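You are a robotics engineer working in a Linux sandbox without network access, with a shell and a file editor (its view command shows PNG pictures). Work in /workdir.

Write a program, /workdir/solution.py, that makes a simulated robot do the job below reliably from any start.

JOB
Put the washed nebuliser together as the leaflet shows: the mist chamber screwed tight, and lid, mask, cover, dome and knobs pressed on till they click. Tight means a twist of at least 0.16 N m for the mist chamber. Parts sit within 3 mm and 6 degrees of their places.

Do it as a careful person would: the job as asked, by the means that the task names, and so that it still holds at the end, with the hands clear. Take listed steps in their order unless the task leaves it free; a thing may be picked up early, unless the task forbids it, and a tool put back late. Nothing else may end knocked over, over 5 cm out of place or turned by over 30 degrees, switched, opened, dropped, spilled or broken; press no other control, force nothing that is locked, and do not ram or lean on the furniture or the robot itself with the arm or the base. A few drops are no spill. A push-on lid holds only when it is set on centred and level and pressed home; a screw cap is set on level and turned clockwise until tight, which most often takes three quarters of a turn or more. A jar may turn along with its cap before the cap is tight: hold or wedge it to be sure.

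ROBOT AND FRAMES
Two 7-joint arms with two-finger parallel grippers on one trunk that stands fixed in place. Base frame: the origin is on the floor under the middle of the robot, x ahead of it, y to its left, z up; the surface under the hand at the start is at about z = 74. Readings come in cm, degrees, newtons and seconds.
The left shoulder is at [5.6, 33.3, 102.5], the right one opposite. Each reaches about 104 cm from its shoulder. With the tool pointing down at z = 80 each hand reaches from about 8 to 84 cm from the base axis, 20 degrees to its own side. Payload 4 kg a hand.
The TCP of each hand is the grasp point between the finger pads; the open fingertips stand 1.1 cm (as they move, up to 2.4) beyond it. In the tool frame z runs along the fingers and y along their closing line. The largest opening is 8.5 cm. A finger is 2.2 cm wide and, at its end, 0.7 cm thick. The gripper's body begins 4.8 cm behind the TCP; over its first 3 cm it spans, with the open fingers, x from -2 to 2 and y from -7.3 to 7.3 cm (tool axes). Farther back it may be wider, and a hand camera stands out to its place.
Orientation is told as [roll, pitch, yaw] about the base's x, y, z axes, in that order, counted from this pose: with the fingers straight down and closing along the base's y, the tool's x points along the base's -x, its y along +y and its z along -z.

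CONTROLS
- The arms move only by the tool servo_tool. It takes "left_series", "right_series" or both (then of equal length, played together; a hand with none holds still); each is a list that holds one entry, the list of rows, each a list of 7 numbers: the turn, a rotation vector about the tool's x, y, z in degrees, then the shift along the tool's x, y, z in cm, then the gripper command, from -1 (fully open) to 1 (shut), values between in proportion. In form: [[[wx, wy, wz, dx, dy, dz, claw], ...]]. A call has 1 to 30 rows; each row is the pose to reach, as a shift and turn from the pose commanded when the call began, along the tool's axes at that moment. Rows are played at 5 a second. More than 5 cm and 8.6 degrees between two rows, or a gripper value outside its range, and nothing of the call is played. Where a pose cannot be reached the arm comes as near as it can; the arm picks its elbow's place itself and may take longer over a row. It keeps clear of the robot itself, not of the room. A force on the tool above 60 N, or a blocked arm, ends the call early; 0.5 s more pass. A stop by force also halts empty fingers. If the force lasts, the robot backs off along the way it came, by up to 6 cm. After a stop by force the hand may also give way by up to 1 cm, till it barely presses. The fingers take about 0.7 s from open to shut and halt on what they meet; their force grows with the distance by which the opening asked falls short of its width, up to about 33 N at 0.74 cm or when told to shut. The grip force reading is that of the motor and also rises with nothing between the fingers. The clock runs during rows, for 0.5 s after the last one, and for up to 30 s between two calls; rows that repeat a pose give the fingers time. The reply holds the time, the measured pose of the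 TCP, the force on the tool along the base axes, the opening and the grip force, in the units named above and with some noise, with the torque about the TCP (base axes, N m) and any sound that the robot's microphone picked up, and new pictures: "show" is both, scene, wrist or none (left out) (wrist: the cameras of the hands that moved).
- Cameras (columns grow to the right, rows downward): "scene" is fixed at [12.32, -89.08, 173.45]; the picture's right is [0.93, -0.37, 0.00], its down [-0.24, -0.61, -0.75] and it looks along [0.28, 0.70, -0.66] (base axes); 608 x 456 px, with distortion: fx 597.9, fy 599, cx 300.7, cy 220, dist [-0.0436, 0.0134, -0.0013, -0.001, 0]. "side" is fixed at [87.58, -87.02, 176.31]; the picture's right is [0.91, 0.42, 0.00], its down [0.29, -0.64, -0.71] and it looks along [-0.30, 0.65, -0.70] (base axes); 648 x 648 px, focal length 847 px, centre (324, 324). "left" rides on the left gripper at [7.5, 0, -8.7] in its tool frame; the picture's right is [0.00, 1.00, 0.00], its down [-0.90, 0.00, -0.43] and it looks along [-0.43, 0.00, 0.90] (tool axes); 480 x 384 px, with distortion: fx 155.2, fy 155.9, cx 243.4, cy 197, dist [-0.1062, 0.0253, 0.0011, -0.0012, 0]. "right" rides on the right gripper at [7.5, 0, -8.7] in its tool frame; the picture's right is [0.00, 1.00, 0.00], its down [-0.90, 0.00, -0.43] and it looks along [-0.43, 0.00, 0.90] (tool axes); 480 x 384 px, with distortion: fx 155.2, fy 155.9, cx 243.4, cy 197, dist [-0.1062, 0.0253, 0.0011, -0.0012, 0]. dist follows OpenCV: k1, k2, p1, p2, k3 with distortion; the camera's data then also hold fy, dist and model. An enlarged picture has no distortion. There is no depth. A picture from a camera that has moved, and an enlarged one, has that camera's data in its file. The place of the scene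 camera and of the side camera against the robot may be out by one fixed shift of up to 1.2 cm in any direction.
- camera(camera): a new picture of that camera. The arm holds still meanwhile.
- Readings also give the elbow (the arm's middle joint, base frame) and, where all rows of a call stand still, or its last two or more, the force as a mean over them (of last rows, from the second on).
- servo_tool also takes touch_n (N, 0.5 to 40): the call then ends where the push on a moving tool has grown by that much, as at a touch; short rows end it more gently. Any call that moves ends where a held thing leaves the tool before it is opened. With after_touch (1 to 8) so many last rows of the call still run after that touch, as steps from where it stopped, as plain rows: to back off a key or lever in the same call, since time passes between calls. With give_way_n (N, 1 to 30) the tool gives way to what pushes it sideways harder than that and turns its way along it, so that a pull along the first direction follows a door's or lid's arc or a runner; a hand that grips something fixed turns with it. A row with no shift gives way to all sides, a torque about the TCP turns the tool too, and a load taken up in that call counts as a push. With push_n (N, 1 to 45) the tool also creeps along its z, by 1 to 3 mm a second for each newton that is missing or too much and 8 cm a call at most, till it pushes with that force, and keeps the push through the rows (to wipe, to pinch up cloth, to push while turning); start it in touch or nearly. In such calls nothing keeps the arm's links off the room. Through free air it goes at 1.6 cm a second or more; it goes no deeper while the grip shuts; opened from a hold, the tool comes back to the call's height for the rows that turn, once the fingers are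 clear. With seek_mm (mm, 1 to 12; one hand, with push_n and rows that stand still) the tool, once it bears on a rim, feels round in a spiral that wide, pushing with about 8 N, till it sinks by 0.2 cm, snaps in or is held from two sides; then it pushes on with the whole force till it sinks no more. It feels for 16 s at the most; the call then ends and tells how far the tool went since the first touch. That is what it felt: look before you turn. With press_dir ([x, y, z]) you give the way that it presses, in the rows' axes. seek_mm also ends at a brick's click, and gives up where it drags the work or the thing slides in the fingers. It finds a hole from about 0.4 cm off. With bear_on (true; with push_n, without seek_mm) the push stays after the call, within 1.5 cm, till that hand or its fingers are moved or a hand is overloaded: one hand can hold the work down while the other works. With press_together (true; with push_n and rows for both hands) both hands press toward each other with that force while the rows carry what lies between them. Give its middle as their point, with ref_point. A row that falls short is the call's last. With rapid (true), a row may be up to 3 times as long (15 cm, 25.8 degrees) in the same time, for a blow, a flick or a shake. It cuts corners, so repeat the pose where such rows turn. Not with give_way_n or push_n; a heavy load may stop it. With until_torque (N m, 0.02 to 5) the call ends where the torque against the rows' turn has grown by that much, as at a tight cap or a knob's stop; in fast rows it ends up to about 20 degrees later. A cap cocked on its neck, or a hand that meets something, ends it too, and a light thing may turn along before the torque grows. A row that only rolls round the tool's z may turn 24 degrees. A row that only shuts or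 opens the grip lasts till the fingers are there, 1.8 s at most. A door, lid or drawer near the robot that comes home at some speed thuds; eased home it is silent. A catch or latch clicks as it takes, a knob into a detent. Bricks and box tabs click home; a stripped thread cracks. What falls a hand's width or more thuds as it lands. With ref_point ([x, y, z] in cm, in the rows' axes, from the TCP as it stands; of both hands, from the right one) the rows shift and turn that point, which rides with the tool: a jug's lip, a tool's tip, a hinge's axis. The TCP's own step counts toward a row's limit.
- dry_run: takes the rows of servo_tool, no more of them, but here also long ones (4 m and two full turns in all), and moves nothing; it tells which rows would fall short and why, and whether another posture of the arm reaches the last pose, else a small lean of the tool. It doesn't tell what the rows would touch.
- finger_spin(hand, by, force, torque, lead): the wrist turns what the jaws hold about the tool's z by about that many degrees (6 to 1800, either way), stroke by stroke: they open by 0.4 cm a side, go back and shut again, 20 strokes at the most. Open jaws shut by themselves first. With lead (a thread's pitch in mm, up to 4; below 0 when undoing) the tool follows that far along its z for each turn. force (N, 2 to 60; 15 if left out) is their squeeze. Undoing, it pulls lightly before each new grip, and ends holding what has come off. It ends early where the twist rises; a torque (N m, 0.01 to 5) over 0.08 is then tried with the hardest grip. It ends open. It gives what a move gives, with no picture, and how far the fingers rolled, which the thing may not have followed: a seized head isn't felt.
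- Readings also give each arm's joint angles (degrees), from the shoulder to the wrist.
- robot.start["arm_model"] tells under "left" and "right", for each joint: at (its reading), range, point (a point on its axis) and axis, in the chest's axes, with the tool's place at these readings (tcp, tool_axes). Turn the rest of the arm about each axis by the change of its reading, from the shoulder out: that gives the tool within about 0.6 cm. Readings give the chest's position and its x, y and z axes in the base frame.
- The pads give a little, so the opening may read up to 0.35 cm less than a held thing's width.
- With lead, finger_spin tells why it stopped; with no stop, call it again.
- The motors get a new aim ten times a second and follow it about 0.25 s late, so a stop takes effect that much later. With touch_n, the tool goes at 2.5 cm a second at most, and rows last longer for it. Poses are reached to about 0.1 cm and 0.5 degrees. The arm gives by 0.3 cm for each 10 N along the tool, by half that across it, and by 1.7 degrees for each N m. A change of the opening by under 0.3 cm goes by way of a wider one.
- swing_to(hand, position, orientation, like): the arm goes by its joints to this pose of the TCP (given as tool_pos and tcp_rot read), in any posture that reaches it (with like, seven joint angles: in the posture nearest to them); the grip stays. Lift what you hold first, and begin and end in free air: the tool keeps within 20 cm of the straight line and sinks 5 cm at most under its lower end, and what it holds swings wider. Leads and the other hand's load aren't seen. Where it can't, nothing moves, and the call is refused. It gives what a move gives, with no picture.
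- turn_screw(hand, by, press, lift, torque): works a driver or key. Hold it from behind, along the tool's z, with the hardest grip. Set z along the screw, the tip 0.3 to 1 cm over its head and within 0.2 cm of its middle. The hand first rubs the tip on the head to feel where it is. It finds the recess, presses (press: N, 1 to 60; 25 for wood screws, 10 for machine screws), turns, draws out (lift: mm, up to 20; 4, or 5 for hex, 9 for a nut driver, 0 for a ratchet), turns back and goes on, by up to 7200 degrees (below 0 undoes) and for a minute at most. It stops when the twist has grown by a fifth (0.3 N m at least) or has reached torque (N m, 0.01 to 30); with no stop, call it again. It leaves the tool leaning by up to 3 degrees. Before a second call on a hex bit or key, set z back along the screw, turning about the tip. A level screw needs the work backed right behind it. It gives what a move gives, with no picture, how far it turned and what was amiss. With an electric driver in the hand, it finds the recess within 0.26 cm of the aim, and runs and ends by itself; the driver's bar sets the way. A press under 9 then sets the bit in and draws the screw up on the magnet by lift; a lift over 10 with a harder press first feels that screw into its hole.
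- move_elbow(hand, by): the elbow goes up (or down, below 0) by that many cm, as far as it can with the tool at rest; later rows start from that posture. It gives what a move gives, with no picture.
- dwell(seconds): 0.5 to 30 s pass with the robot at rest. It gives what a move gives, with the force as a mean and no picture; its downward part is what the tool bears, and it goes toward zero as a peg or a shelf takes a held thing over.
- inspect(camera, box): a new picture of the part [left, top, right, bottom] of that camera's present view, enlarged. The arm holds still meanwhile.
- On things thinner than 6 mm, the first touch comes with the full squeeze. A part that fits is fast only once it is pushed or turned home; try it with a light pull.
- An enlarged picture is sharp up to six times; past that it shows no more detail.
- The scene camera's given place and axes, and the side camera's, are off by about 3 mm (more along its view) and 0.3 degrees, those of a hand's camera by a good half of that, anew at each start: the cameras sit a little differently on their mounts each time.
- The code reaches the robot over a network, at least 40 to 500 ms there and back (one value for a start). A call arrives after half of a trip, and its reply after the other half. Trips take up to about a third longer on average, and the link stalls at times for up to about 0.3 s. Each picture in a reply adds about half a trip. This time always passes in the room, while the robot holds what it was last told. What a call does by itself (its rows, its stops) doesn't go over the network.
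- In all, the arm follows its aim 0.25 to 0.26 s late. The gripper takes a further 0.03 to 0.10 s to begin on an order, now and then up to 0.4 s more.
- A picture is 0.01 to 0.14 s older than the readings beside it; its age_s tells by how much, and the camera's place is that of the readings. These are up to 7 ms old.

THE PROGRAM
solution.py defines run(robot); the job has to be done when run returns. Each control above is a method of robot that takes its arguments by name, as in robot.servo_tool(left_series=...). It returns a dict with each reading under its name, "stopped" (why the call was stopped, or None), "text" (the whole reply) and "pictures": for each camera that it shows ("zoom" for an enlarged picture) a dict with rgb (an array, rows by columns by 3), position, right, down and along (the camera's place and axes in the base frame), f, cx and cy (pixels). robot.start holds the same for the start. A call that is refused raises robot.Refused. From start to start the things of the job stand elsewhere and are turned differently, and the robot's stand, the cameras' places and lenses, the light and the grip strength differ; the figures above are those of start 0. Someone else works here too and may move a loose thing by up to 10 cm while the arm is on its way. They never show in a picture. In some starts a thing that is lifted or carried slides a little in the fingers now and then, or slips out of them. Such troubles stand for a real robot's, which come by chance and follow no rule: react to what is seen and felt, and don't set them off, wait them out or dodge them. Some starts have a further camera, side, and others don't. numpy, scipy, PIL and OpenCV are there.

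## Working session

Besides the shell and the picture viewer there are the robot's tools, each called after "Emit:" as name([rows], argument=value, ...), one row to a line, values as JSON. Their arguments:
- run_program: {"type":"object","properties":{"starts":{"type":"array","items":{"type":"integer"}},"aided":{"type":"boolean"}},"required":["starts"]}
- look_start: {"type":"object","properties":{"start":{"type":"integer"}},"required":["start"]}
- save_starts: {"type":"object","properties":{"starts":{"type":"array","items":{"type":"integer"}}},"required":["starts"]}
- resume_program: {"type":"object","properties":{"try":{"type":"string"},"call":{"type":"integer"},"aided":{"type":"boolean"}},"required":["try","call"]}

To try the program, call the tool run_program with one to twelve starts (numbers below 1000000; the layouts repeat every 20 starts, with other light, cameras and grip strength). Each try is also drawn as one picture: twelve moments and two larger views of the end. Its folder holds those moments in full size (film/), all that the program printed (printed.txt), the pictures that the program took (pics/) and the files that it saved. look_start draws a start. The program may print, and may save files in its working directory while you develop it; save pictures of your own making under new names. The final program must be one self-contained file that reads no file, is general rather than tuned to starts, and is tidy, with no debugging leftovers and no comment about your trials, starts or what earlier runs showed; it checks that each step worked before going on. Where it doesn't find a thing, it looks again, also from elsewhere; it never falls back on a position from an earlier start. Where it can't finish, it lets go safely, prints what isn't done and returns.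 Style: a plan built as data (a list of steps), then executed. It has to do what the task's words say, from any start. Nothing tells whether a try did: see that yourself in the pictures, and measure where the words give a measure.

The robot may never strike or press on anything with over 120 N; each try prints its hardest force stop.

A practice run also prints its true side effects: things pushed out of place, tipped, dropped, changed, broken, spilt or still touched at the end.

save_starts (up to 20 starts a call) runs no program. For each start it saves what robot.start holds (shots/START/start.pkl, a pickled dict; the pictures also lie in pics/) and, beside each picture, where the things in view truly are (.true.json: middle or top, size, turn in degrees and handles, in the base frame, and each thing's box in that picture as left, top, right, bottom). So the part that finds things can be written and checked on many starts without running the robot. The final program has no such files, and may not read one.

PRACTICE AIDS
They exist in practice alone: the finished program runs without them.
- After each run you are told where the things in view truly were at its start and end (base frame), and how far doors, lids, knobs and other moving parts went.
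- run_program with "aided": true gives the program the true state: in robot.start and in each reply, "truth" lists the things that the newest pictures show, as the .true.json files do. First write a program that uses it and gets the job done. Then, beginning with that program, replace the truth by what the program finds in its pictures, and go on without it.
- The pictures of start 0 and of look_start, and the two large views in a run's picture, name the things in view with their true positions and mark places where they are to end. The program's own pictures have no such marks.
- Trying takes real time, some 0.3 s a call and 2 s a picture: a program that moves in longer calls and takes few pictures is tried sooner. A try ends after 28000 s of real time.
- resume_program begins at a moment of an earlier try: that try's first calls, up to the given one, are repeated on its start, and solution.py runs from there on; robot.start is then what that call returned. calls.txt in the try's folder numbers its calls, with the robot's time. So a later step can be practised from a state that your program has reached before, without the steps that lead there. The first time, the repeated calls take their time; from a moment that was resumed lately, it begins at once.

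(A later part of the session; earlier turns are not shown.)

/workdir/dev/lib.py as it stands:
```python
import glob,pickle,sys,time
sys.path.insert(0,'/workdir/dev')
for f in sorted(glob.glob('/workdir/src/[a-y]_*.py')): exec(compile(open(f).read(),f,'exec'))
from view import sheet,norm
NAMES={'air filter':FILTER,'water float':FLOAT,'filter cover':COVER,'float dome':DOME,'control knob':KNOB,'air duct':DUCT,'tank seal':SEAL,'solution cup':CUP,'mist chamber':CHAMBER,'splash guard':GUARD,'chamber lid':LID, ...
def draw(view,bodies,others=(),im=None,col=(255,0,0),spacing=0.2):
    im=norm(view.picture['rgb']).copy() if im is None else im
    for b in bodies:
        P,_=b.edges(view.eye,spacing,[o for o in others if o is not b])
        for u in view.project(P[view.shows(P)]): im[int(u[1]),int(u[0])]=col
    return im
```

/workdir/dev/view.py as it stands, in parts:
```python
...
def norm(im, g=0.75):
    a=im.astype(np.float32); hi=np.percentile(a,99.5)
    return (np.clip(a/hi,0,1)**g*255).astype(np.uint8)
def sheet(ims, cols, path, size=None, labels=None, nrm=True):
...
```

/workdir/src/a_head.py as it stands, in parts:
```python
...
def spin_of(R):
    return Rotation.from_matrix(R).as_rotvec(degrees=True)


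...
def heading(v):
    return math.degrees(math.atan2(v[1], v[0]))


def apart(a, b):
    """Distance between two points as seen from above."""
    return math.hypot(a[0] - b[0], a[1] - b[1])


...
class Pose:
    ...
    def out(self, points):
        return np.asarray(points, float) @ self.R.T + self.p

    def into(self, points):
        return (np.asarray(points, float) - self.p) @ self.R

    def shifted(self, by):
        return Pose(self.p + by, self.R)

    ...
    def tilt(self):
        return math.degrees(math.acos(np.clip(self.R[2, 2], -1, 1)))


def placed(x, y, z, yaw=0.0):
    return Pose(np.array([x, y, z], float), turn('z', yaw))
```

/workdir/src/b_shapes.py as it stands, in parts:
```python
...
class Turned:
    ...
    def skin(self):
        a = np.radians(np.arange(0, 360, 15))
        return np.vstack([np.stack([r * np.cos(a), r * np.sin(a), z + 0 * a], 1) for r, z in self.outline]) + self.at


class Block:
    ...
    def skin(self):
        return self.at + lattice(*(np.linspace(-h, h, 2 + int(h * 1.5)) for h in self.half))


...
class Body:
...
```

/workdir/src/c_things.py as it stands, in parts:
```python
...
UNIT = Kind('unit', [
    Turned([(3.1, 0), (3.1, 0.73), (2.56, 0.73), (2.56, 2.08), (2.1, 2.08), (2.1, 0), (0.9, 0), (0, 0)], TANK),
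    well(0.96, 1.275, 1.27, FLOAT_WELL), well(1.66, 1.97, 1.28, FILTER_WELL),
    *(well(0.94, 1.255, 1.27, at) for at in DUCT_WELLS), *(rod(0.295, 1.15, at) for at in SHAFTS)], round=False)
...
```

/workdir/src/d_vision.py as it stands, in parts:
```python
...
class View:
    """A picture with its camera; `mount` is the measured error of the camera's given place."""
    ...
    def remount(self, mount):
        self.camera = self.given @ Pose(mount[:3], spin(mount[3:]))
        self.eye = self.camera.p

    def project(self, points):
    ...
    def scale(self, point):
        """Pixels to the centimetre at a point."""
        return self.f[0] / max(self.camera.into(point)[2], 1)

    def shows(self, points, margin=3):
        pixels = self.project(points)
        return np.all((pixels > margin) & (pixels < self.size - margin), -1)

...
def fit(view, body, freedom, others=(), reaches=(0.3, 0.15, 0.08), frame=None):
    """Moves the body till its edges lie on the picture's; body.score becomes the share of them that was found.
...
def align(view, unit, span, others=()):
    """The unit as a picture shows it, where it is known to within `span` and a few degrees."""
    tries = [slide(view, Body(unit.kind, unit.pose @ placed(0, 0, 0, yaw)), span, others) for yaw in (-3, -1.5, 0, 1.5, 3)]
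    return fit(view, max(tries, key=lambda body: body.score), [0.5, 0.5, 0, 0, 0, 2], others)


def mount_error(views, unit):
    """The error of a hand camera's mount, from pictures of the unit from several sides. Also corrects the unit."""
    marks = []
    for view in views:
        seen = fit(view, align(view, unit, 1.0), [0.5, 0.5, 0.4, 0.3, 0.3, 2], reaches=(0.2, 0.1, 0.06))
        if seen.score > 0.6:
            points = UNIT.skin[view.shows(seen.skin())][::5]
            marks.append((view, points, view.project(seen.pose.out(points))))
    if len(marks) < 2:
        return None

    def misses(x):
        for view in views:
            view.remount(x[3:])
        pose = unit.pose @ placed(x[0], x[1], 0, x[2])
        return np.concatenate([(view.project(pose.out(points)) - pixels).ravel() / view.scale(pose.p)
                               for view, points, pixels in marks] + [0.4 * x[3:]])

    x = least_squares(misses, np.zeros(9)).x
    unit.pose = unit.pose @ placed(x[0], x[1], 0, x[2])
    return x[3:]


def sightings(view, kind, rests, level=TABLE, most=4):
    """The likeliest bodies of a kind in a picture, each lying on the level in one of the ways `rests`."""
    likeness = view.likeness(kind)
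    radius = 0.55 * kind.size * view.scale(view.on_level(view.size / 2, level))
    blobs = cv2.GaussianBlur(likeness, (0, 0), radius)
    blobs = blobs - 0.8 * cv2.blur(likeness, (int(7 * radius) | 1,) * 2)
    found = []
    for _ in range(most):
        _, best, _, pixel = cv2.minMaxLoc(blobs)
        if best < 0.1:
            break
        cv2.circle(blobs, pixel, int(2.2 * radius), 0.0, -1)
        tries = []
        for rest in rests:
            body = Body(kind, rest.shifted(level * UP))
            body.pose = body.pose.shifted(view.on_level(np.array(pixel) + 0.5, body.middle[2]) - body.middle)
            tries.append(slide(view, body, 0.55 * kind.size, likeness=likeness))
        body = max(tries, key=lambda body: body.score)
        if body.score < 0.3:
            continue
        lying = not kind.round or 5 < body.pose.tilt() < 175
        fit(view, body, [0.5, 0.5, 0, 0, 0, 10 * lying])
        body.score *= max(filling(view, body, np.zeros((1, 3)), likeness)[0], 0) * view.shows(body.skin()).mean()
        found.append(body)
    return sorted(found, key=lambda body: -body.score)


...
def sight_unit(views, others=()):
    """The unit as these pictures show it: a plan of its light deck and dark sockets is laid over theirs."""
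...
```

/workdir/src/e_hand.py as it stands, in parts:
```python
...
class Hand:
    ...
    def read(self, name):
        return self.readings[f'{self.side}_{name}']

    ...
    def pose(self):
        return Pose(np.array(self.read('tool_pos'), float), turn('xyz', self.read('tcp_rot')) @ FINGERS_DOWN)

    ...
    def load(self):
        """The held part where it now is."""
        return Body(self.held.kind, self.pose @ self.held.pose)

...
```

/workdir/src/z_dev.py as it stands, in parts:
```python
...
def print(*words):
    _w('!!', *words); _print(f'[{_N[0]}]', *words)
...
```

View /workdir/v/a.png

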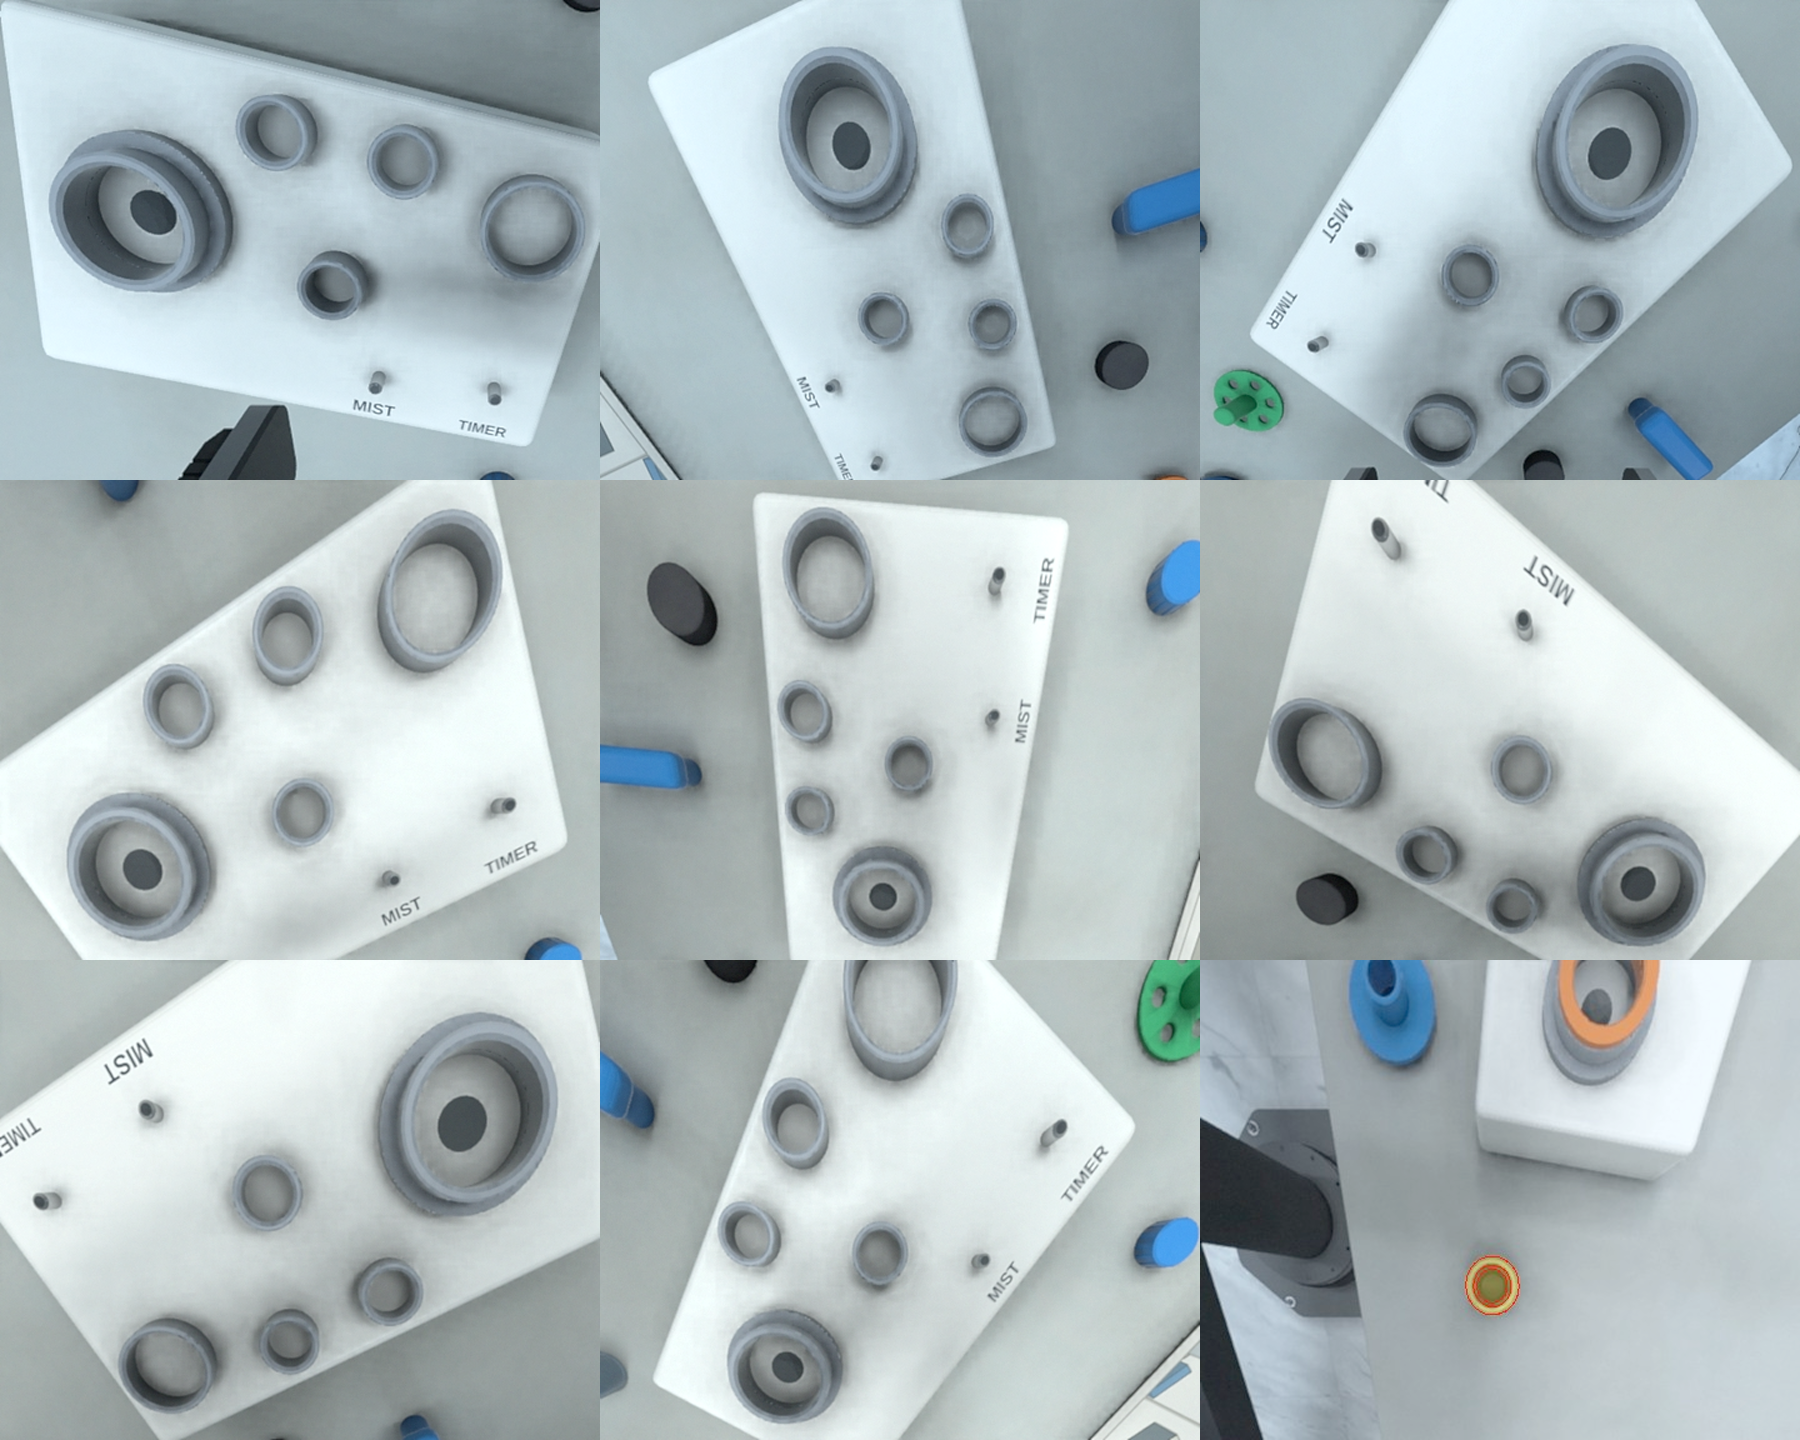

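```bash
cd /workdir && cat >> dev/lib.py <<'E'

import json
from PIL import Image
np.set_printoptions(precision=2, suppress=True, legacy='1.25')
def pic(run,n,cam='zoom'):
    d=glob.glob(f'/workdir/runs/{run}*')[0]
    p=json.load(open(f'{d}/pics/{n:03d}_{cam}.json')); p['rgb']=np.array(Image.open(f'{d}/pics/{n:03d}_{cam}.png'))[...,:3]
    return p
def zooms(run):
    d=glob.glob(f'/workdir/runs/{run}*')[0]
    return sorted(int(f.split('/')[-1][:3]) for f in glob.glob(d+'/pics/*_zoom.png'))
E
python - <<'E'
exec(open('dev/lib.py').read())
r='013_start14'; z=zooms(r)
views=[View(pic(r,n)) for n in z]
unit=sight_unit(views[:10]); print(unit.pose.p,heading(unit.pose.R[:,0]),unit.score)
m=mount_error(views[10:13],unit); print(m,unit.pose.p,heading(unit.pose.R[:,0]))
ims=[]
for v in views[10:]:
    a=align(v,unit,1.0); s=a.score; p=a.pose.p-unit.pose.p
    b=fit(v,a,[0.5,0.5,0.4,0.3,0.3,2],reaches=(0.2,0.1,0.06))
    print(round(s,2),p,round(b.score,2),b.pose.p-unit.pose.p, spin_of(unit.pose.R.T@b.pose.R))
    ims.append(draw(v,[b],spacing=.1))
sheet(ims,4,'v/a.png',size=(480,384),nrm=False)
E
```

```text
[ 59.67 -15.31  74.  ] 85.26569700272063 0.6435771584510803
[-0.13 -0.03 -0.28 -0.23 -0.25  0.27] [ 59.84 -15.17  74.  ] 85.00196256333787
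0.82 [-0.03  0.01  0.  ] 0.87 [ 0.03 -0.   -0.09] [-0.21 -0.21 -0.05]
0.7 [0.02 0.07 0.  ] 0.83 [ 0.03  0.11 -0.17] [-0.   -0.38 -0.02]
0.77 [0.   0.02 0.  ] 0.87 [-0.03  0.07 -0.14] [ 0.1  -0.34 -0.03]
0.47 [-0.25 -0.3   0.  ] 0.54 [-0.18 -0.35 -0.06] [-0.2   0.61 -0.05]
0.53 [-0.18  0.05  0.  ] 0.68 [-0.19  0.14 -0.28] [-0.   -0.91  0.23]
0.47 [-0.14 -0.15  0.  ] 0.5 [-0.14 -0.13 -0.1 ] [-0.03 -0.11  1.38]
0.54 [0.02 0.35 0.  ] 0.59 [ 0.08  0.32 -0.01] [-0.38  0.33 -0.16]
0.49 [-0.13 -0.29  0.  ] 0.5 [-0.14 -0.27 -0.06] [ 0.14 -0.26  1.22]
```

View /workdir/v/a.png

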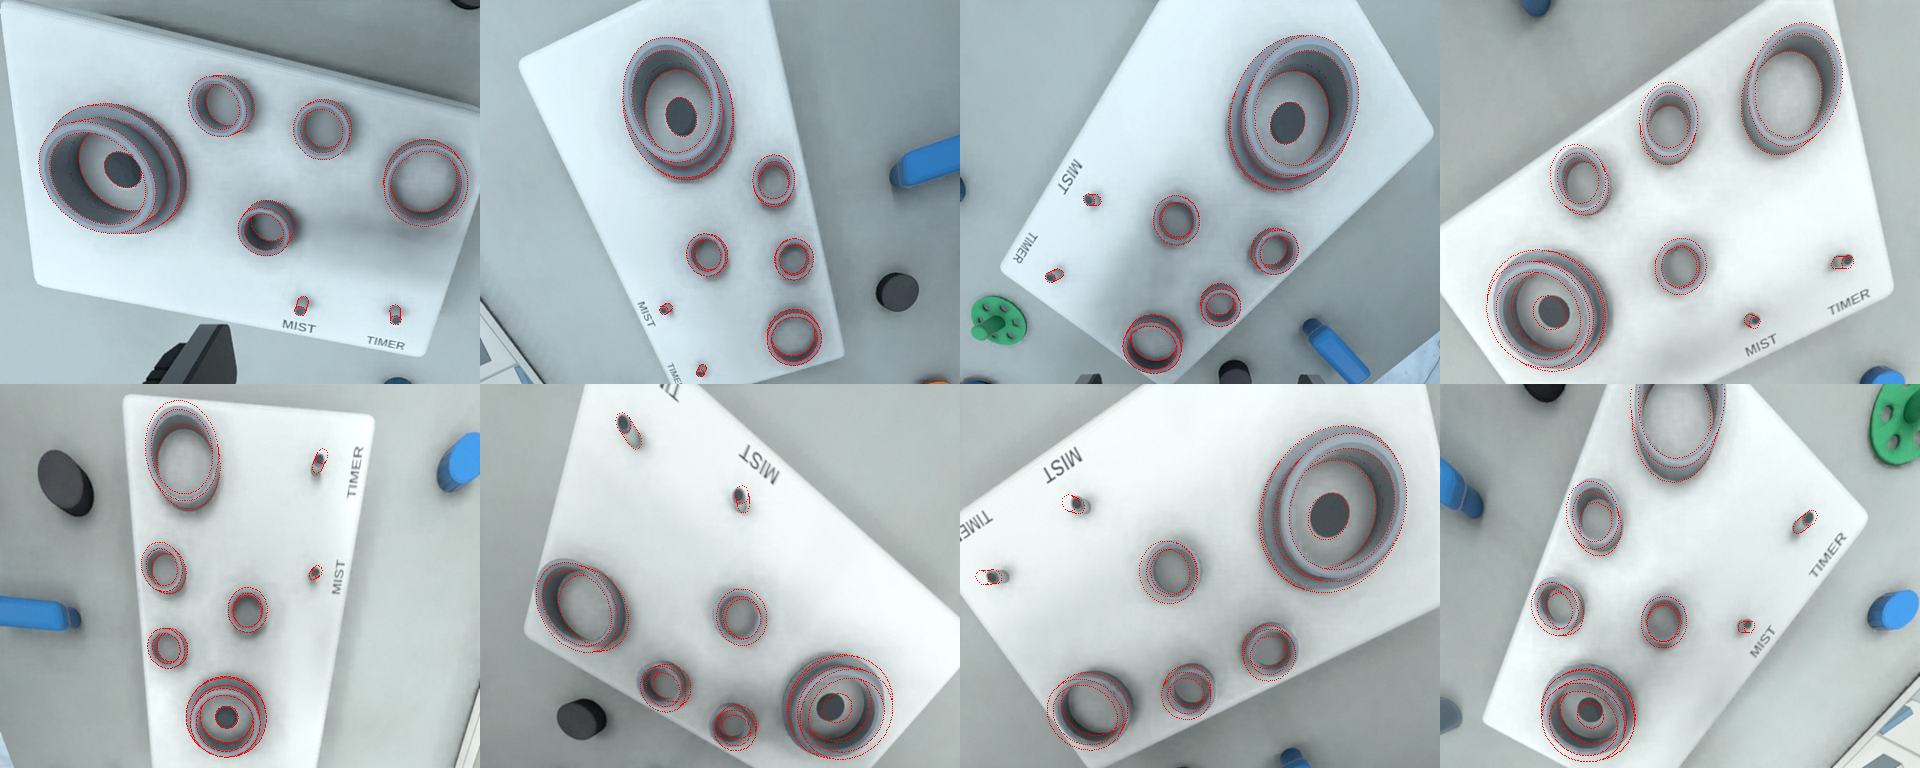

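```bash
cd /workdir && python - <<'E'
import re
s=open('src/d_vision.py').read()
a=s.index('def mount_error'); b=s.index('def sightings')
s=s[:a]+'''def mount_error(views, unit):
    """The error of a hand camera's mount, from pictures of the unit from several sides. Also corrects the unit."""
    def misses(x):
        for view in views:
            view.remount(x[3:])
        pose = unit.pose @ placed(x[0], x[1], 0, x[2])
        return np.concatenate([(view.project(pose.out(points)) - pixels).ravel() / view.scale(pose.p)
                               for view, points, pixels in marks] + [0.3 * x[3:]])

    for depths, least in ((np.linspace(-1.2, 1.2, 7), 0.55), ([0], 0.65)):
        marks = []
        for view in views:
            tries = [align(view, Body(UNIT, unit.pose.shifted(depth * view.camera.R[:, 2])), 1.0) for depth in depths]
            tries = [fit(view, body, [0.5, 0.5, 0.4, 0.3, 0.3, 2], reaches=(0.2, 0.1, 0.06))
                     for body in sorted(tries, key=lambda body: -body.score)[:2]]
            seen = max(tries, key=lambda body: body.score)
            if seen.score > least:
                points = UNIT.skin[view.shows(seen.skin())][::5]
                marks.append((view, points, view.project(seen.pose.out(points))))
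        if len(marks) < 3:
            return None
        x = least_squares(misses, np.zeros(9)).x
        misses(x)
        unit.pose = unit.pose @ placed(x[0], x[1], 0, x[2])
    return x[3:]


'''+s[b:]
open('src/d_vision.py','w').write(s)
E
ls runs; ls dev; python - <<'E'
import pickle
g=pickle.load(open(__import__('glob').glob('/workdir/runs/010_start*/geo.pkl')[0],'rb'))
print(type(g), g.keys() if isinstance(g,dict) else len(g))
for k,v in g.items(): print(k,type(v),len(v), (v.keys() if isinstance(v,dict) else type(v[0])))
E
```

```text
002_start18
003_start18
004_start18
005_start18
006_start1
007_start1
008_start6
009_start6
010_start20
010_start26
010_start30
010_start34
011_start21
011_start22
011_start23
011_start24
011_start25
011_start27
011_start28
011_start29
011_start31
011_start32
011_start33
011_start35
012_start3
013_start0
013_start1
013_start14
013_start9
base.py
g1.py
g2.py
layouts.pkl
lib.py
mot.py
ns.py
profiles.pkl
reach.py
t1.py
t2.py
t3.py
t4.py
view.py
vis.py
<class 'dict'> dict_keys(['survey', 'unit', 'truth'])
survey <class 'list'> 10 <class 'tuple'>
unit <class 'list'> 6 <class 'tuple'>
truth <class 'list'> 16 <class 'dict'>
```

```bash
cd /workdir && cat dev/t4.py | head -40; python - <<'E'
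import pickle
g=pickle.load(open(__import__('glob').glob('/workdir/runs/010_start*/geo.pkl')[0],'rb'))
print([ (type(x), x if isinstance(x,str) else '') for x in g['unit'][0]], g['truth'][0])
E
```

```text
import pickle
def run(robot):
    rd = dict(robot.start)
    L, A = Hand(robot,'left',rd), Hand(robot,'right',rd)
    T = robot.start['truth']; out = {'survey':[], 'unit':[]}
    def park(h): return ([30, h.sign*48, 104], tool_axes(h.sign*90))
    for h in (L,A): h.unwind(*park(h))
    U = [t for t in T if 'unit' in t['name']][0]
    c = np.array(U['centre']); Ru = turn('z',U['yaw'])
    pts = [Ru@[x,y,0]+[c[0],c[1],82] for x,y in ((-9.3,.8),(-6,4),(-6,-2.4),(-1.3,6.4),(9,5.6),(10.6,3.6),(9.3,-4.4),(3.7,-5))]
    for h, st in ((A,[(34,-50),(60,-50),(60,-24),(34,-24),(34,0),(60,0)]),(L,[(34,44),(60,44),(60,20),(34,20)])):
        R = tool_axes(h.sign*90)
        for x,y in st:
            r = h.go((h.tcp_for_eye([x,y,108.7],R),R),rest=1)
            v = h.zoom([121,20,365,215]); out['survey'].append((h.side,v.pic,h.p,h.R))
        for k,(a,z) in enumerate(((50,101),(170,97),(110,104))):
            R = tool_axes(h.bearing(c)+h.sign*a)
            p = h.tcp_for_eye([c[0],c[1],z],R)
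            while h.posture(p,R)[0]>71: p = p+unit_vec((h.shoulder-p)*[1,1,0])
            r = h.go((p,R),rest=1)
            out['unit'].append((h.side,h.look(pts).pic,h.p,h.R))
            if k==1: print(h.side,np.round(h.p-p,2),h.read('joint angles'),np.round(h.posture(p,R)))
        h.go(park(h))
    out['truth']=T
    pickle.dump(out,open('geo.pkl','wb'))
[(<class 'str'>, 'right'), (<class 'dict'>, ''), (<class 'numpy.ndarray'>, ''), (<class 'numpy.ndarray'>, '')] {'name': 'nebuliser unit', 'centre': [54.0, -2.0, 78.6], 'size': [23.0, 14.5, 9.2], 'yaw': -90.0, 'tilt': 0, 'foot_top_z': [74.0, 83.2]}
```

```bash
cd /workdir && python - <<'E'
exec(open('dev/lib.py').read())
def rep(tag,views,unit):
    t=time.time(); m=mount_error(views,unit)
    sc=[fit(v,Body(UNIT,unit.pose),[.3,.3,0,0,0,.5]) for v in views]
    print(tag,m,unit.pose.p[:2],round(heading(unit.pose.R[:,0]),2),[round(b.score,2) for b in sc],np.round(max(apart(b.pose.p,unit.pose.p) for b in sc),3),round(time.time()-t,1))
r='013_start14'; z=zooms(r)
views=[View(pic(r,n)) for n in z]
unit=sight_unit(views[:10])
rep('14l',views[10:13],unit); rep('14r',views[13:16],unit)
for f in sorted(glob.glob('runs/01[01]_start*/geo.pkl')):
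    g=pickle.load(open(f,'rb'))
    unit=sight_unit([View(s[1]) for s in g['survey']])
    for side in ('left','right'):
        rep(f[9:16]+side[0],[View(s[1]) for s in g['unit'] if s[0]==side],unit)
    print('    ',g['truth'][0]['centre'],g['truth'][0]['yaw'])
E
```

```text
14l [-0.13  0.18 -0.35  0.32 -0.17  0.15] [ 59.81 -15.16] 85.11 [0.86, 0.83, 0.87] 0.009 7.5
14r [ 0.28  0.13 -0.46 -0.15 -0.23 -0.28] [ 59.73 -15.16] 85.47 [0.78, 0.84, 0.83] 0.011 7.2
start20l [ 0.12  0.16  0.05  0.16  0.02 -0.02] [54.31  5.17] 81.92 [0.85, 0.89, 0.82] 0.003 6.8
start20r [ 0.09 -0.05  0.04  0.04  0.14  0.01] [54.4   5.22] 82.06 [0.82, 0.85, 0.81] 0.006 6.2
     [54.5, 5.3, 78.6] 82.0
start26l [ 0.1  -0.01 -0.21  0.06  0.01 -0.  ] [43.27 -7.24] -99.04 [0.84, 0.8, 0.82] 0.006 6.2
start26r [-0.1  -0.07  0.14 -0.07 -0.13 -0.04] [43.21 -7.28] -99.09 [0.82, 0.82, 0.8] 0.005 6.7
     [43.2, -7.3, 78.6] -99.0
start30l [ 0.21  0.02 -0.1  -0.02 -0.17 -0.12] [53.9  -1.86] -90.15 [0.82, 0.76, 0.83] 0.006 6.5
start30r [-0.08  0.09 -0.05  0.04  0.16  0.01] [53.97 -1.85] -90.07 [0.84, 0.85, 0.79] 0.007 6.9
     [54.0, -2.0, 78.6] -90.0
start34l [ 0.17 -0.01 -0.09  0.06 -0.21  0.07] [ 59.71 -15.24] 85.14 [0.88, 0.86, 0.82] 0.012 7.4
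start34r [ 0.01  0.11 -0.3   0.19 -0.07  0.01] [ 59.66 -15.18] 85.44 [0.81, 0.84, 0.82] 0.008 6.0
     [59.7, -15.0, 78.6] 86.0
start21l [-0.24  0.04  0.1  -0.1   0.34  0.06] [43.91 -2.62] -89.59 [0.85, 0.82, 0.82] 0.013 5.5
start21r [ 0.1   0.12 -0.36  0.06  0.04  0.01] [43.91 -2.72] -89.83 [0.82, 0.8, 0.75] 0.008 5.8
     [43.9, -2.8, 78.6] -90.0
start22l [-0.11 -0.03 -0.03 -0.25  0.07  0.06] [55.1   0.35] -80.58 [0.86, 0.79, 0.83] 0.008 5.5
start22r [ 0.26  0.15  0.08  0.03 -0.15 -0.1 ] [55.01  0.4 ] -80.66 [0.88, 0.86, 0.83] 0.004 6.1
     [55.1, 0.4, 78.6] -80.0
start23l [-0.01  0.05  0.07 -0.16 -0.06 -0.12] [48.73 -6.23] -95.3 [0.85, 0.79, 0.82] 0.007 6.0
start23r [-0.08  0.03 -0.11  0.03 -0.04 -0.03] [48.76 -6.15] -95.3 [0.87, 0.85, 0.83] 0.006 5.8
     [48.8, -6.3, 78.6] -95.0
start24l [ 0.06  0.07 -0.23  0.15 -0.13 -0.03] [54.07 -1.97] -90.35 [0.79, 0.75, 0.81] 0.006 6.0
start24r [ 0.08 -0.06 -0.12 -0.07 -0.16 -0.07] [53.97 -1.94] -89.94 [0.85, 0.83, 0.79] 0.005 5.6
     [54.0, -2.0, 78.6] -90.0
start25l [ 0.09  0.04 -0.04 -0.02 -0.02  0.13] [57.59 -5.99] 88.36 [0.86, 0.86, 0.83] 0.004 6.2
start25r [0.03 0.05 0.38 0.17 0.23 0.08] [57.68 -6.02] 88.25 [0.82, 0.83, 0.8] 0.008 6.4
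     [57.6, -6.0, 78.6] 88.0
start27l [-0.05  0.04 -0.36 -0.1   0.04 -0.27] [ 54.2  -10.14] -114.47 [0.85, 0.8, 0.82] 0.007 7.7
start27r [-0.04  0.09 -0.22 -0.1  -0.39 -0.09] [ 54.2  -10.08] -114.64 [0.87, 0.83, 0.83] 0.006 6.4
     [54.2, -10.1, 78.6] -115.0
start28l [ 0.02  0.31 -0.    0.08 -0.07 -0.09] [47.7  -4.36] -91.53 [0.83, 0.8, 0.83] 0.008 6.6
start28r [-0.28  0.06 -0.18  0.02  0.12  0.09] [47.66 -4.27] -91.8 [0.83, 0.84, 0.8] 0.014 5.5
     [47.7, -4.3, 78.6] -92.0
start29l [-0.01 -0.01 -0.56  0.02  0.16  0.04] [49.01 -5.2 ] -91.51 [0.87, 0.81, 0.84] 0.005 4.6
start29r [ 0.03  0.05  0.23 -0.15  0.08  0.04] [48.97 -5.28] -91.5 [0.85, 0.84, 0.81] 0.006 5.7
     [48.9, -5.4, 78.6] -92.0
start31l [ 0.03 -0.06 -0.14 -0.18  0.01 -0.38] [ 58.66 -11.3 ] -21.21 [0.88, 0.87, 0.88] 0.005 6.4
start31r [-0.11 -0.01 -0.11  0.19  0.06  0.07] [ 58.58 -11.35] -21.51 [0.86, 0.87, 0.86] 0.009 6.6
     [58.7, -11.4, 78.6] -21.0
start32l [ 0.09  0.11 -0.4   0.25 -0.11 -0.13] [ 44.   -11.78] -90.05 [0.86, 0.79, 0.83] 0.009 4.7
start32r [ 0.19  0.12 -0.3  -0.04  0.   -0.03] [ 44.05 -11.86] -90.16 [0.82, 0.79, 0.73] 0.009 4.5
     [44.0, -12.0, 78.6] -90.0
start33l [ 0.24  0.31  0.08  0.18 -0.28 -0.08] [47.89  0.91] -92.55 [0.88, 0.83, 0.81] 0.013 4.2
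start33r [-0.1   0.01  0.04 -0.2   0.07  0.06] [47.94  0.83] -92.42 [0.87, 0.87, 0.83] 0.004 4.4
     [47.9, 0.7, 78.6] -92.0
start35l [ 0.06  0.03 -0.16 -0.07 -0.01  0.01] [51.44 -8.35] 90.46 [0.83, 0.86, 0.8] 0.005 6.0
start35r [-0.02  0.05 -0.06  0.2  -0.06 -0.23] [51.46 -8.44] 90.79 [0.79, 0.82, 0.81] 0.011 5.5
     [51.4, -8.4, 78.6] 91.0
```

```bash
cd /workdir && grep -E '^#' runs/013_start9/log.txt | grep -E 'check|spin|base|touch|press|seek' | cut -c1-150 | tail -48; grep -A3 -B3 'finge' runs/013_start9/log.txt | cut -c1-420
```

```text
#[11] base 0.88 [-0.01  0.08  0.  ]
#    touch 3 [-0.   -0.05  0.16]
#    press 12 [ 0.03 -0.05 -0.06] snap
#[12] check 0.87 [-0.   -0.06 -0.1 ] 0.6
#[15] base 0.86 [ 0.02 -0.05  0.  ]
#    touch 3 [-0.01 -0.08  0.36]
#    touch 7 [-0.02 -0.05 -0.04]
#[16] check 1.0 [-0.01 -0.01 -0.04] 0.6
#[20] base 0.87 [ 0.02 -0.03  0.  ]
#    touch 3 [0.05 0.04 0.8 ]
#    touch 7 [0.04 0.01 0.8 ]
#    seek [-0.33 -0.17 -0.37]
#[21] check 0.92 [-0.02  0.02 -0.11] 0.5
#[25] base 0.91 [0.01 0.05 0.  ]
#    touch 3 [-0.02  0.02  0.77]
#    touch 7 [0.   0.03 0.77]
#    seek [-0.29 -0.25 -0.42]
#[26] check 0.94 [-0.05 -0.04 -0.09] 0.5
#[29] base 0.87 [-0.   -0.04  0.  ]
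#    touch 3 [-0.04  0.    1.19]
#    touch 7 [-0.02  0.03  0.03]
#[30] check 0.9 [-0.05 -0.06 -0.08] 0.1
#[33] base 0.83 [-0.01  0.09  0.  ]
#    touch 3 [ 0.06 -0.03  0.59]
#    touch 7 [-0.04  0.02  0.48]
#    seek [-0.53  0.34 -0.1 ]
#[34] check 0.42 [-0.03  0.02 -0.05] 0.8
#[37] base 0.66 [-0.38  0.14  0.  ]
#    touch 3 [ 0.12 -0.04 -0.03]
#[38] check 0.92 [ 0.09 -0.06 -0.03] 0.3
#[41] base 0.73 [-0.34  0.04  0.  ]
#    touch 3 [-0.06  0.02  1.63]
#    touch 7 [-0.06 -0.03  0.35]
#    spin 526.0 the twist at the wrist rose to the torque asked for [-0.02  0.01  0.07]
#[42] check 0.77 [ 0.03 -0.02 -0.01] 0.5
#[45] base 0.88 [0.01 0.1  0.  ]
#    touch 3 [-0.08 -0.01  2.19]
#    touch 7 [0.07 0.09 0.21]
#[46] check 0.97 [0.03 0.05 0.11] 0.9
#[49] base 0.89 [0.02 0.03 0.  ]
#    touch 3 [-0.01 -0.07  0.51]
#    touch 7 [0.   0.   0.13]
#    press 12 [0.03 0.03 0.  ] snap
#[50] check 0.97 [ 0.   -0.03 -0.17] 1.3
#[53] base 0.92 [ 0.   -0.03  0.  ]
#    touch 3 [-0.02  0.02  1.84]
#    touch 7 [-0.04 -0.03 -0.12]
#[54] check 0.78 [ 0.02  0.01 -0.18] 0.6
#    touch 3 [-0.06  0.02  1.63]
480.1 r servo n=11 {'touch_n': 7} -> [49.49, 0.92, 88.72] [0.0, 0.0, -105.0] F[-0.1, -0.2, 0.6] w5.77 j7=28.0 stopped in row 10 (right hand): TOUCH
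#    touch 7 [-0.06 -0.03  0.35]
522.8 r finge n=0 {'hand': 'right', 'by': 720, 'force': 20, 'torque': 0.26, 'lead': 3} -> [49.53, 0.96, 88.44] [0.4, 0.0, 136.8] F[0.0, 0.3, -0.2] w7.12 j7=-74.6 fingers rolled: 526.0 strokes: 5 stopped: the twist at the wrist rose to the torque asked for
#    spin 526.0 the twist at the wrist rose to the torque asked for [-0.02  0.01  0.07]
524.0 r servo n=2  -> [49.53, 0.96, 88.44] [0.4, 0.0, 136.8] F[-0.2, 0.0, -1.3] w7.12 j7=-74.6
525.9 r servo n=6  -> [49.55, 1.02, 95.73] [0.4, 0.0, 136.8] F[0.6, -0.4, 0.6] w7.12 j7=-75.5
```

```bash
cd /workdir && awk '/#\[20\]/,/#\[21\]/' runs/013_start9/log.txt | cut -c1-600; awk '/#\[33\]/,/#\[34\]/' runs/013_start9/log.txt | cut -c1-600; for s in 1 0; do echo; grep -E '^#' runs/013_start$s/log.txt | grep -E 'pick|spin|touch|press|seek' | sed -e 's/\[(.*//' | cut -c1-70 | tr '\n' '|' | sed -e 's/#    //g; s/#/\n#/g'; done
```

```text
#[20] base 0.87 [ 0.02 -0.03  0.  ]
256.1 r servo n=3  -> [44.75, -8.62, 86.49] [-0.1, -3.1, -150.2] F[-0.2, -0.4, 1.9] w2.61 j7=-6.6
257.6 r servo n=3  -> [44.75, -8.65, 85.8] [-0.1, -3.1, -150.1] F[0.8, 0.6, -0.4] w2.61 j7=-6.6
259.8 r servo n=11 {'touch_n': 3} -> [44.76, -8.57, 84.9] [-0.1, -3.1, -150.1] F[0.3, -0.8, 0.7] w2.61 j7=-6.8 stopped in row 6 (right hand): TOUCH
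#    touch 3 [0.05 0.04 0.8 ]
261.3 r servo n=7 {'touch_n': 7} -> [44.75, -8.6, 84.9] [-0.1, -3.1, -150.2] F[0.7, -0.6, 0.5] w2.61 j7=-6.8 stopped in row 4 (right hand): TOUCH
#    touch 7 [0.04 0.01 0.8 ]
268.7 r servo n=2 {'push_n': 9, 'seek_mm': 4, 'press_dir': [0.054078812984775286, 0.0017427743751099838, 0.9985351494682774]} -> [44.37, -8.78, 83.74] [-0.4, -1.5, -149.9] F[-1.5, 0.0, 0.9] w2.61 j7=-6.7 the right tool went since the first touch: [-0.38, -0.2, -1.15] heard: snap stopped in row 2 (right hand): it sank and bears again, or is held from two sides; the commanded pose is now the measured one
270.3 r servo n=1 {'touch_n': 5} -> [44.38, -8.78, 83.73] [-0.4, -1.6, -149.9] F[0.0, -0.8, -0.1] w2.61 j7=-6.6 stopped in row 1 (right hand): TOUCH
#    seek [-0.33 -0.17 -0.37]
271.7 r servo n=2  -> [44.38, -8.77, 83.72] [-0.2, -1.9, -149.9] F[0.3, -0.2, -0.4] w3.52 j7=-6.9
273.5 r servo n=5  -> [44.53, -8.71, 89.07] [-0.2, -1.7, -149.9] F[0.9, 0.1, 0.6] w3.52 j7=-6.2
#[21] check 0.92 [-0.02  0.02 -0.11] 0.5
#[33] base 0.83 [-0.01  0.09  0.  ]
377.4 l servo n=3  -> [50.02, 0.7, 87.54] [-0.1, 0.0, 135.1] F[-0.8, 0.8, 0.0] w5.02 j7=12.7
378.8 l servo n=3  -> [50.18, 0.5, 86.77] [-0.1, 0.0, 135.1] F[-0.8, 0.6, 0.3] w5.02 j7=12.6
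380.2 l servo n=3  -> [50.0, 0.58, 86.71] [-0.1, 0.0, 135.1] F[-0.2, -0.2, 0.1] w5.02 j7=12.6
382.2 l servo n=10 {'touch_n': 3} -> [50.08, 0.59, 85.98] [0.0, 0.4, 135.0] F[-0.5, 0.2, 0.0] w5.02 j7=12.9 stopped in row 6 (left hand): TOUCH
#    touch 3 [ 0.06 -0.03  0.59]
383.9 l servo n=6 {'touch_n': 7} -> [49.98, 0.64, 85.87] [0.1, 0.6, 134.9] F[-0.6, 0.6, -0.2] w5.02 j7=13.0 stopped in row 4 (left hand): TOUCH
#    touch 7 [-0.04  0.02  0.48]
401.3 l servo n=2 {'push_n': 9, 'seek_mm': 4, 'press_dir': [-0.010471784116245792, -0.001745232668436617, 0.9999436463623115]} -> [49.49, 0.94, 85.29] [0.5, 1.0, 137.7] F[2.3, -6.9, 6.5] w5.02 j7=10.7 the left tool went since the first touch: [-0.5, 0.27, -0.54]
402.6 l servo n=3 {'touch_n': 5} -> [49.49, 0.96, 85.29] [0.6, 1.1, 137.6] F[3.4, -5.5, 11.2] w5.02 j7=10.9
#    seek [-0.53  0.34 -0.1 ]
404.5 l servo n=2  -> [49.52, 0.99, 85.29] [0.6, 1.2, 137.6] F[-0.7, 0.2, 0.5] w5.75 j7=10.9
406.2 l servo n=5  -> [49.2, 1.46, 89.05] [0.0, 0.1, 137.7] F[-0.5, -0.8, -0.6] w5.75 j7=9.9
#[34] check 0.42 [-0.03  0.02 -0.05] 0.8


#[1] pick air filter right [] 2.0|
#[3] pick air filter right |touch 3 [-0.08  0.    0.87]|touch 7 [-0.06  0.02  0.89]|seek [-0.14 -0.08 -0.16]|
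#[7] pick water float left |touch 3 [-0.08 -0.07  0.77]|touch 7 [-0.06 -0.11  0.77]|seek [-0.42  0.27 -0.56]|
#[11] pick filter cover right |touch 3 [-0.01  0.03 -0.05]|
#[15] pick float dome right |touch 3 [-0.03 -0.01 -0.06]|
#[19] pick control knob right |touch 3 [0.04 0.04 0.  ]|
#[23] pick control knob right |touch 3 [0.03 0.01 0.71]|touch 7 [0.03 0.01 0.71]|seek [-0.37 -0.08 -0.48]|
#[27] pick air duct right |touch 3 [-0.04  0.04 -0.01]|
#[31] pick tank seal left |touch 3 [-0.06  0.01  0.26]|touch 7 [-0.04 -0.02  0.28]|seek [-0.08 -0.08 -0.16]|
#[35] pick solution cup left |touch 3 [-0.   -0.02 -0.02]|
#[39] pick mist chamber right |touch 3 [ 0.03 -0.04  1.17]|touch 7 [-0.09 -0.13  0.41]|spin 526.0 the twist at the wrist rose to the torque asked for [-|
#[43] pick splash guard left |touch 3 [ 0.09 -0.01  0.07]|
#[47] pick chamber lid left |touch 3 [0.01 0.02 0.15]|press 12 [ 0.04  0.   -0.  ] snap|
#[51] pick face mask left |touch 3 [-0.04 -0.01 -0.1 ]|

#[1] pick air filter right |touch 3 [0.03 0.12 1.15]|touch 7 [0.01 0.1  1.12]|seek [-0.17 -0.09 -0.21]|
#[5] pick water float right |touch 3 [-0.03 -0.07  0.76]|touch 7 [-0.04 -0.06  0.77]|seek [-0.11 -0.16 -0.44]|
#[9] pick filter cover right |
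#[11] pick filter cover right |touch 3 [ 0.01 -0.12 -0.06]|press 12 [-0.05 -0.1  -0.18] snap|
#[15] pick float dome right |touch 3 [ 0.02 -0.09  1.19]|touch 7 [ 0.02 -0.06  1.17]|seek [-0.04 -0.01 -0.08]|
#[19] pick control knob left |touch 3 [0.   0.02 0.75]|touch 7 [-0.04  0.04  0.71]|seek [-0.14  0.12 -0.42]|
#[23] pick control knob right |
#[25] pick control knob left |touch 3 [ 0.05 -0.01  0.68]|touch 7 [0.02 0.04 0.68]|seek [-0.18  0.15 -0.52]|
#[29] pick air duct right |touch 3 [ 0.02 -0.03  0.01]|
#[33] pick tank seal left |touch 3 [-0.01  0.03 -0.02]|
#[37] pick solution cup left |
```

```bash
cd /workdir && cat > dev/holds.py <<'E'
exec(open('/workdir/dev/lib.py').read())
KN={k.name:k for k in list(NAMES.values())+[UNIT]}
for run in sys.argv[1:]:
  for d in sorted(glob.glob(f'/workdir/runs/{run}*')):
    L=pickle.load(open(d+'/notes.pkl','rb'))
    for i,(tag,picture,cp,cR,bodies,others,truth) in enumerate(L):
        if tag!='hold' or not truth: continue
        name,p,R,score=bodies[0]; b=Body(KN[name],Pose(p,R))
        tool=[Pose(o[1],o[2]) for o in others if o[0]=='fingers'][0]
        t=[t for t in truth if NAMES.get(t['name']) is b.kind]
        if not t: print(i+1,name,'not in truth'); continue
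        t=min(t,key=lambda t:np.linalg.norm(np.array(t['centre'])-b.middle))
        print(d[-7:],i+1,name.ljust(13),'truth-est',(np.array(t['centre'])-b.middle)@tool.R,'tilt',t['tilt'],round(b.pose.tilt(),1),'score',round(score,2),'truth in tool',tool.into(t['centre']))
E
python dev/holds.py 013_start0 013_start1 013_start9 2>&1 | grep -v start14; grep -h 'hold' runs/013_start9/log.txt | cut -c1-200
```

```text
_start0 2 air filter    truth-est [ 0.18  0.09 -0.28] tilt 1 2.5 score 0.94 truth in tool [-0.04 -0.01  2.72]
_start0 6 water float   truth-est [ 0.29  0.11 -0.4 ] tilt 0 3.1 score 0.91 truth in tool [-0.09  0.02  2.75]
_start0 12 filter cover  truth-est [ 0.09  0.08 -0.15] tilt 0 0.6 score 0.84 truth in tool [-0.09  0.01  1.56]
_start0 16 float dome    truth-est [ 0.01  0.09 -0.06] tilt 1 0.5 score 0.93 truth in tool [-0.11 -0.01  1.9 ]
_start0 20 control knob  truth-est [ 0.3  -0.05 -0.39] tilt 0 2.5 score 0.92 truth in tool [-0.08  0.01  2.  ]
_start0 26 control knob  truth-est [ 0.44 -0.01 -0.51] tilt 0 2.9 score 0.8 truth in tool [0.1  0.02 1.93]
_start0 30 air duct      truth-est [-0.03  0.08  0.01] tilt 1 0.9 score 0.79 truth in tool [-0.01 -0.01  2.56]
_start0 34 tank seal     truth-est [ 0.06 -0.11 -0.07] tilt 0 0.6 score 0.77 truth in tool [0.19 0.02 2.1 ]
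_start1 4 air filter    truth-est [ 0.13 -0.03 -0.23] tilt 1 2.2 score 0.98 truth in tool [ 0.01 -0.03  2.67]
_start1 8 water float   truth-est [ 0.32  0.06 -0.56] tilt 1 2.1 score 0.83 truth in tool [-0.09  0.02  2.74]
_start1 12 filter cover  truth-est [ 0.07 -0.04 -0.1 ] tilt 1 0.5 score 0.81 truth in tool [ 0.13 -0.01  1.45]
_start1 16 float dome    truth-est [ 0.03 -0.06 -0.05] tilt 0 0.3 score 0.96 truth in tool [ 0.06 -0.03  1.85]
_start1 20 control knob  truth-est [-0.04 -0.07 -0.04] tilt 0 0.4 score 0.83 truth in tool [-0.06 -0.04  1.92]
_start1 24 control knob  truth-est [ 0.32 -0.01 -0.45] tilt 0 4.2 score 0.93 truth in tool [-0.17 -0.05  1.94]
_start1 28 air duct      truth-est [ 0.06 -0.   -0.03] tilt 0 0.6 score 0.88 truth in tool [ 0.05 -0.    2.48]
_start1 32 tank seal     truth-est [ 0.08  0.09 -0.1 ] tilt 0 4.7 score 0.67 truth in tool [ 0.23 -0.    2.21]
_start1 36 solution cup  truth-est [-0.04  0.11 -0.08] tilt 0 0.4 score 0.96 truth in tool [-0.11  0.04  2.97]
_start1 40 mist chamber  truth-est [ 0.08 -0.01  0.01] tilt 0 0.2 score 0.7 truth in tool [ 0.15 -0.02  2.74]
_start1 44 splash guard  truth-est [ 0.    0.09 -0.15] tilt 1 1.7 score 0.93 truth in tool [-0.09 -0.01  2.75]
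_start1 48 chamber lid   truth-est [-0.05  0.11 -0.1 ] tilt 0 0.3 score 0.86 truth in tool [-0.09  0.01  2.23]
_start1 52 face mask     truth-est [-0.02  0.01  0.08] tilt 1 0.4 score 0.42 truth in tool [-0.06  0.02  3.12]
_start9 2 air filter    truth-est [ 0.13 -0.06 -0.16] tilt 1 2.1 score 0.99 truth in tool [ 0.03 -0.01  2.76]
_start9 6 water float   truth-est [ 0.32 -0.11 -0.54] tilt 0 2.5 score 0.9 truth in tool [-0.11 -0.09  2.63]
_start9 10 filter cover  truth-est [-0.09 -0.05 -0.04] tilt 0 0.5 score 0.89 truth in tool [-0.1  -0.03  1.46]
_start9 14 float dome    truth-est [ 0.02 -0.04 -0.06] tilt 0 0.9 score 0.98 truth in tool [-0.    0.    1.75]
_start9 19 control knob  truth-est [ 0.26 -0.08 -0.39] tilt 0 3.0 score 0.92 truth in tool [-0.16 -0.05  1.84]
_start9 24 control knob  truth-est [ 0.26  0.02 -0.41] tilt 0 3.0 score 0.93 truth in tool [-0.12  0.09  1.87]
_start9 28 air duct      truth-est [-0.02 -0.07  0.01] tilt 0 0.5 score 0.89 truth in tool [0.03 0.01 2.49]
_start9 32 tank seal     truth-est [ 0.15  0.07 -0.1 ] tilt 2 0.9 score 0.76 truth in tool [-0.08 -0.05  2.24]
_start9 36 solution cup  truth-est [ 0.06  0.09 -0.07] tilt 0 0.2 score 0.92 truth in tool [ 0.04 -0.08  3.07]
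_start9 40 mist chamber  truth-est [-0.01 -0.    0.  ] tilt 0 0.5 score 0.73 truth in tool [0.01 0.03 2.77]
_start9 44 splash guard  truth-est [ 0.04  0.08 -0.01] tilt 0 0.7 score 0.72 truth in tool [ 0.07 -0.05  2.8 ]
_start9 48 chamber lid   truth-est [-0.06  0.09 -0.05] tilt 1 0.5 score 0.86 truth in tool [-0.06 -0.08  2.38]
_start9 52 face mask     truth-est [-0.02  0.17 -0.04] tilt 0 0.4 score 0.69 truth in tool [-0.06  0.09  3.04]
#[2] hold air filter (0.81, array([0.01, 0.1 , 0.03]), 0.8) (0.99, array([-0.11,  0.1 ,  0.14]), 2.1) SLID
#[6] hold water float (0.78, array([-0.05, -0.04,  0.  ]), 0.2) (0.9, array([-0.49, -0.05,  0.47]), 2.5) SLID
#[10] hold filter cover (0.89, array([-0.02, -0.05,  0.05]), 0.5) (0.87, array([-0.05, -0.03,  0.1 ]), 2.3) 
#[14] hold float dome (0.98, array([-0.06,  0.02,  0.04]), 0.9) (0.97, array([-0.14,  0.02,  0.11]), 1.4) 
#[19] hold control knob (0.8, array([-0.06,  0.04,  0.02]), 0.2) (0.92, array([-0.36,  0.02,  0.39]), 3.0) SLID
#[24] hold control knob (0.75, array([0.  , 0.05, 0.02]), 0.3) (0.93, array([-0.3 ,  0.04,  0.4 ]), 3.0) SLID
#[28] hold air duct (0.89, array([-0.01,  0.1 , -0.01]), 0.5) (0.83, array([-2.06,  0.01, -0.43]), 31.6) 
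#[32] hold tank seal (0.66, array([-0.08, -0.14, -0.01]), 0.7) (0.76, array([-0.19, -0.16,  0.09]), 0.9) SLID
#[36] hold solution cup (0.92, array([-0.07, -0.16,  0.06]), 0.2) (0.94, array([-0.15, -0.17,  0.13]), 0.6) 
#[40] hold mist chamber (0.73, array([-0.  ,  0.06,  0.02]), 0.5) (0.73, array([-0.  ,  0.06,  0.02]), 0.5) 
#[44] hold splash guard (0.72, array([-0.04, -0.12,  0.01]), 0.7) (0.81, array([-0.08, -0.12, -0.09]), 5.9) 
#[48] hold chamber lid (0.86, array([-0.01, -0.15,  0.04]), 0.5) (0.9, array([-0.02, -0.16,  0.15]), 1.1) 
#[52] hold face mask (0.69, array([-0.04, -0.05, -0.02]), 0.4) (0.66, array([-0.04, -0.05, -0.02]), 0.4) 
```

```bash
cd /workdir && python - <<'E'
exec(open('dev/lib.py').read())
L=pickle.load(open('runs/013_start9/notes.pkl','rb'))
ims=[];lab=[]
for i,(tag,picture,cp,cR,bodies,others,truth) in enumerate(L):
    if tag=='hold' and i!=23: ims.append(picture['rgb']); lab.append(bodies[0][0])
sheet(ims,4,'v/a.png',size=(480,384),labels=lab)
E
```

```text
(no output)
```

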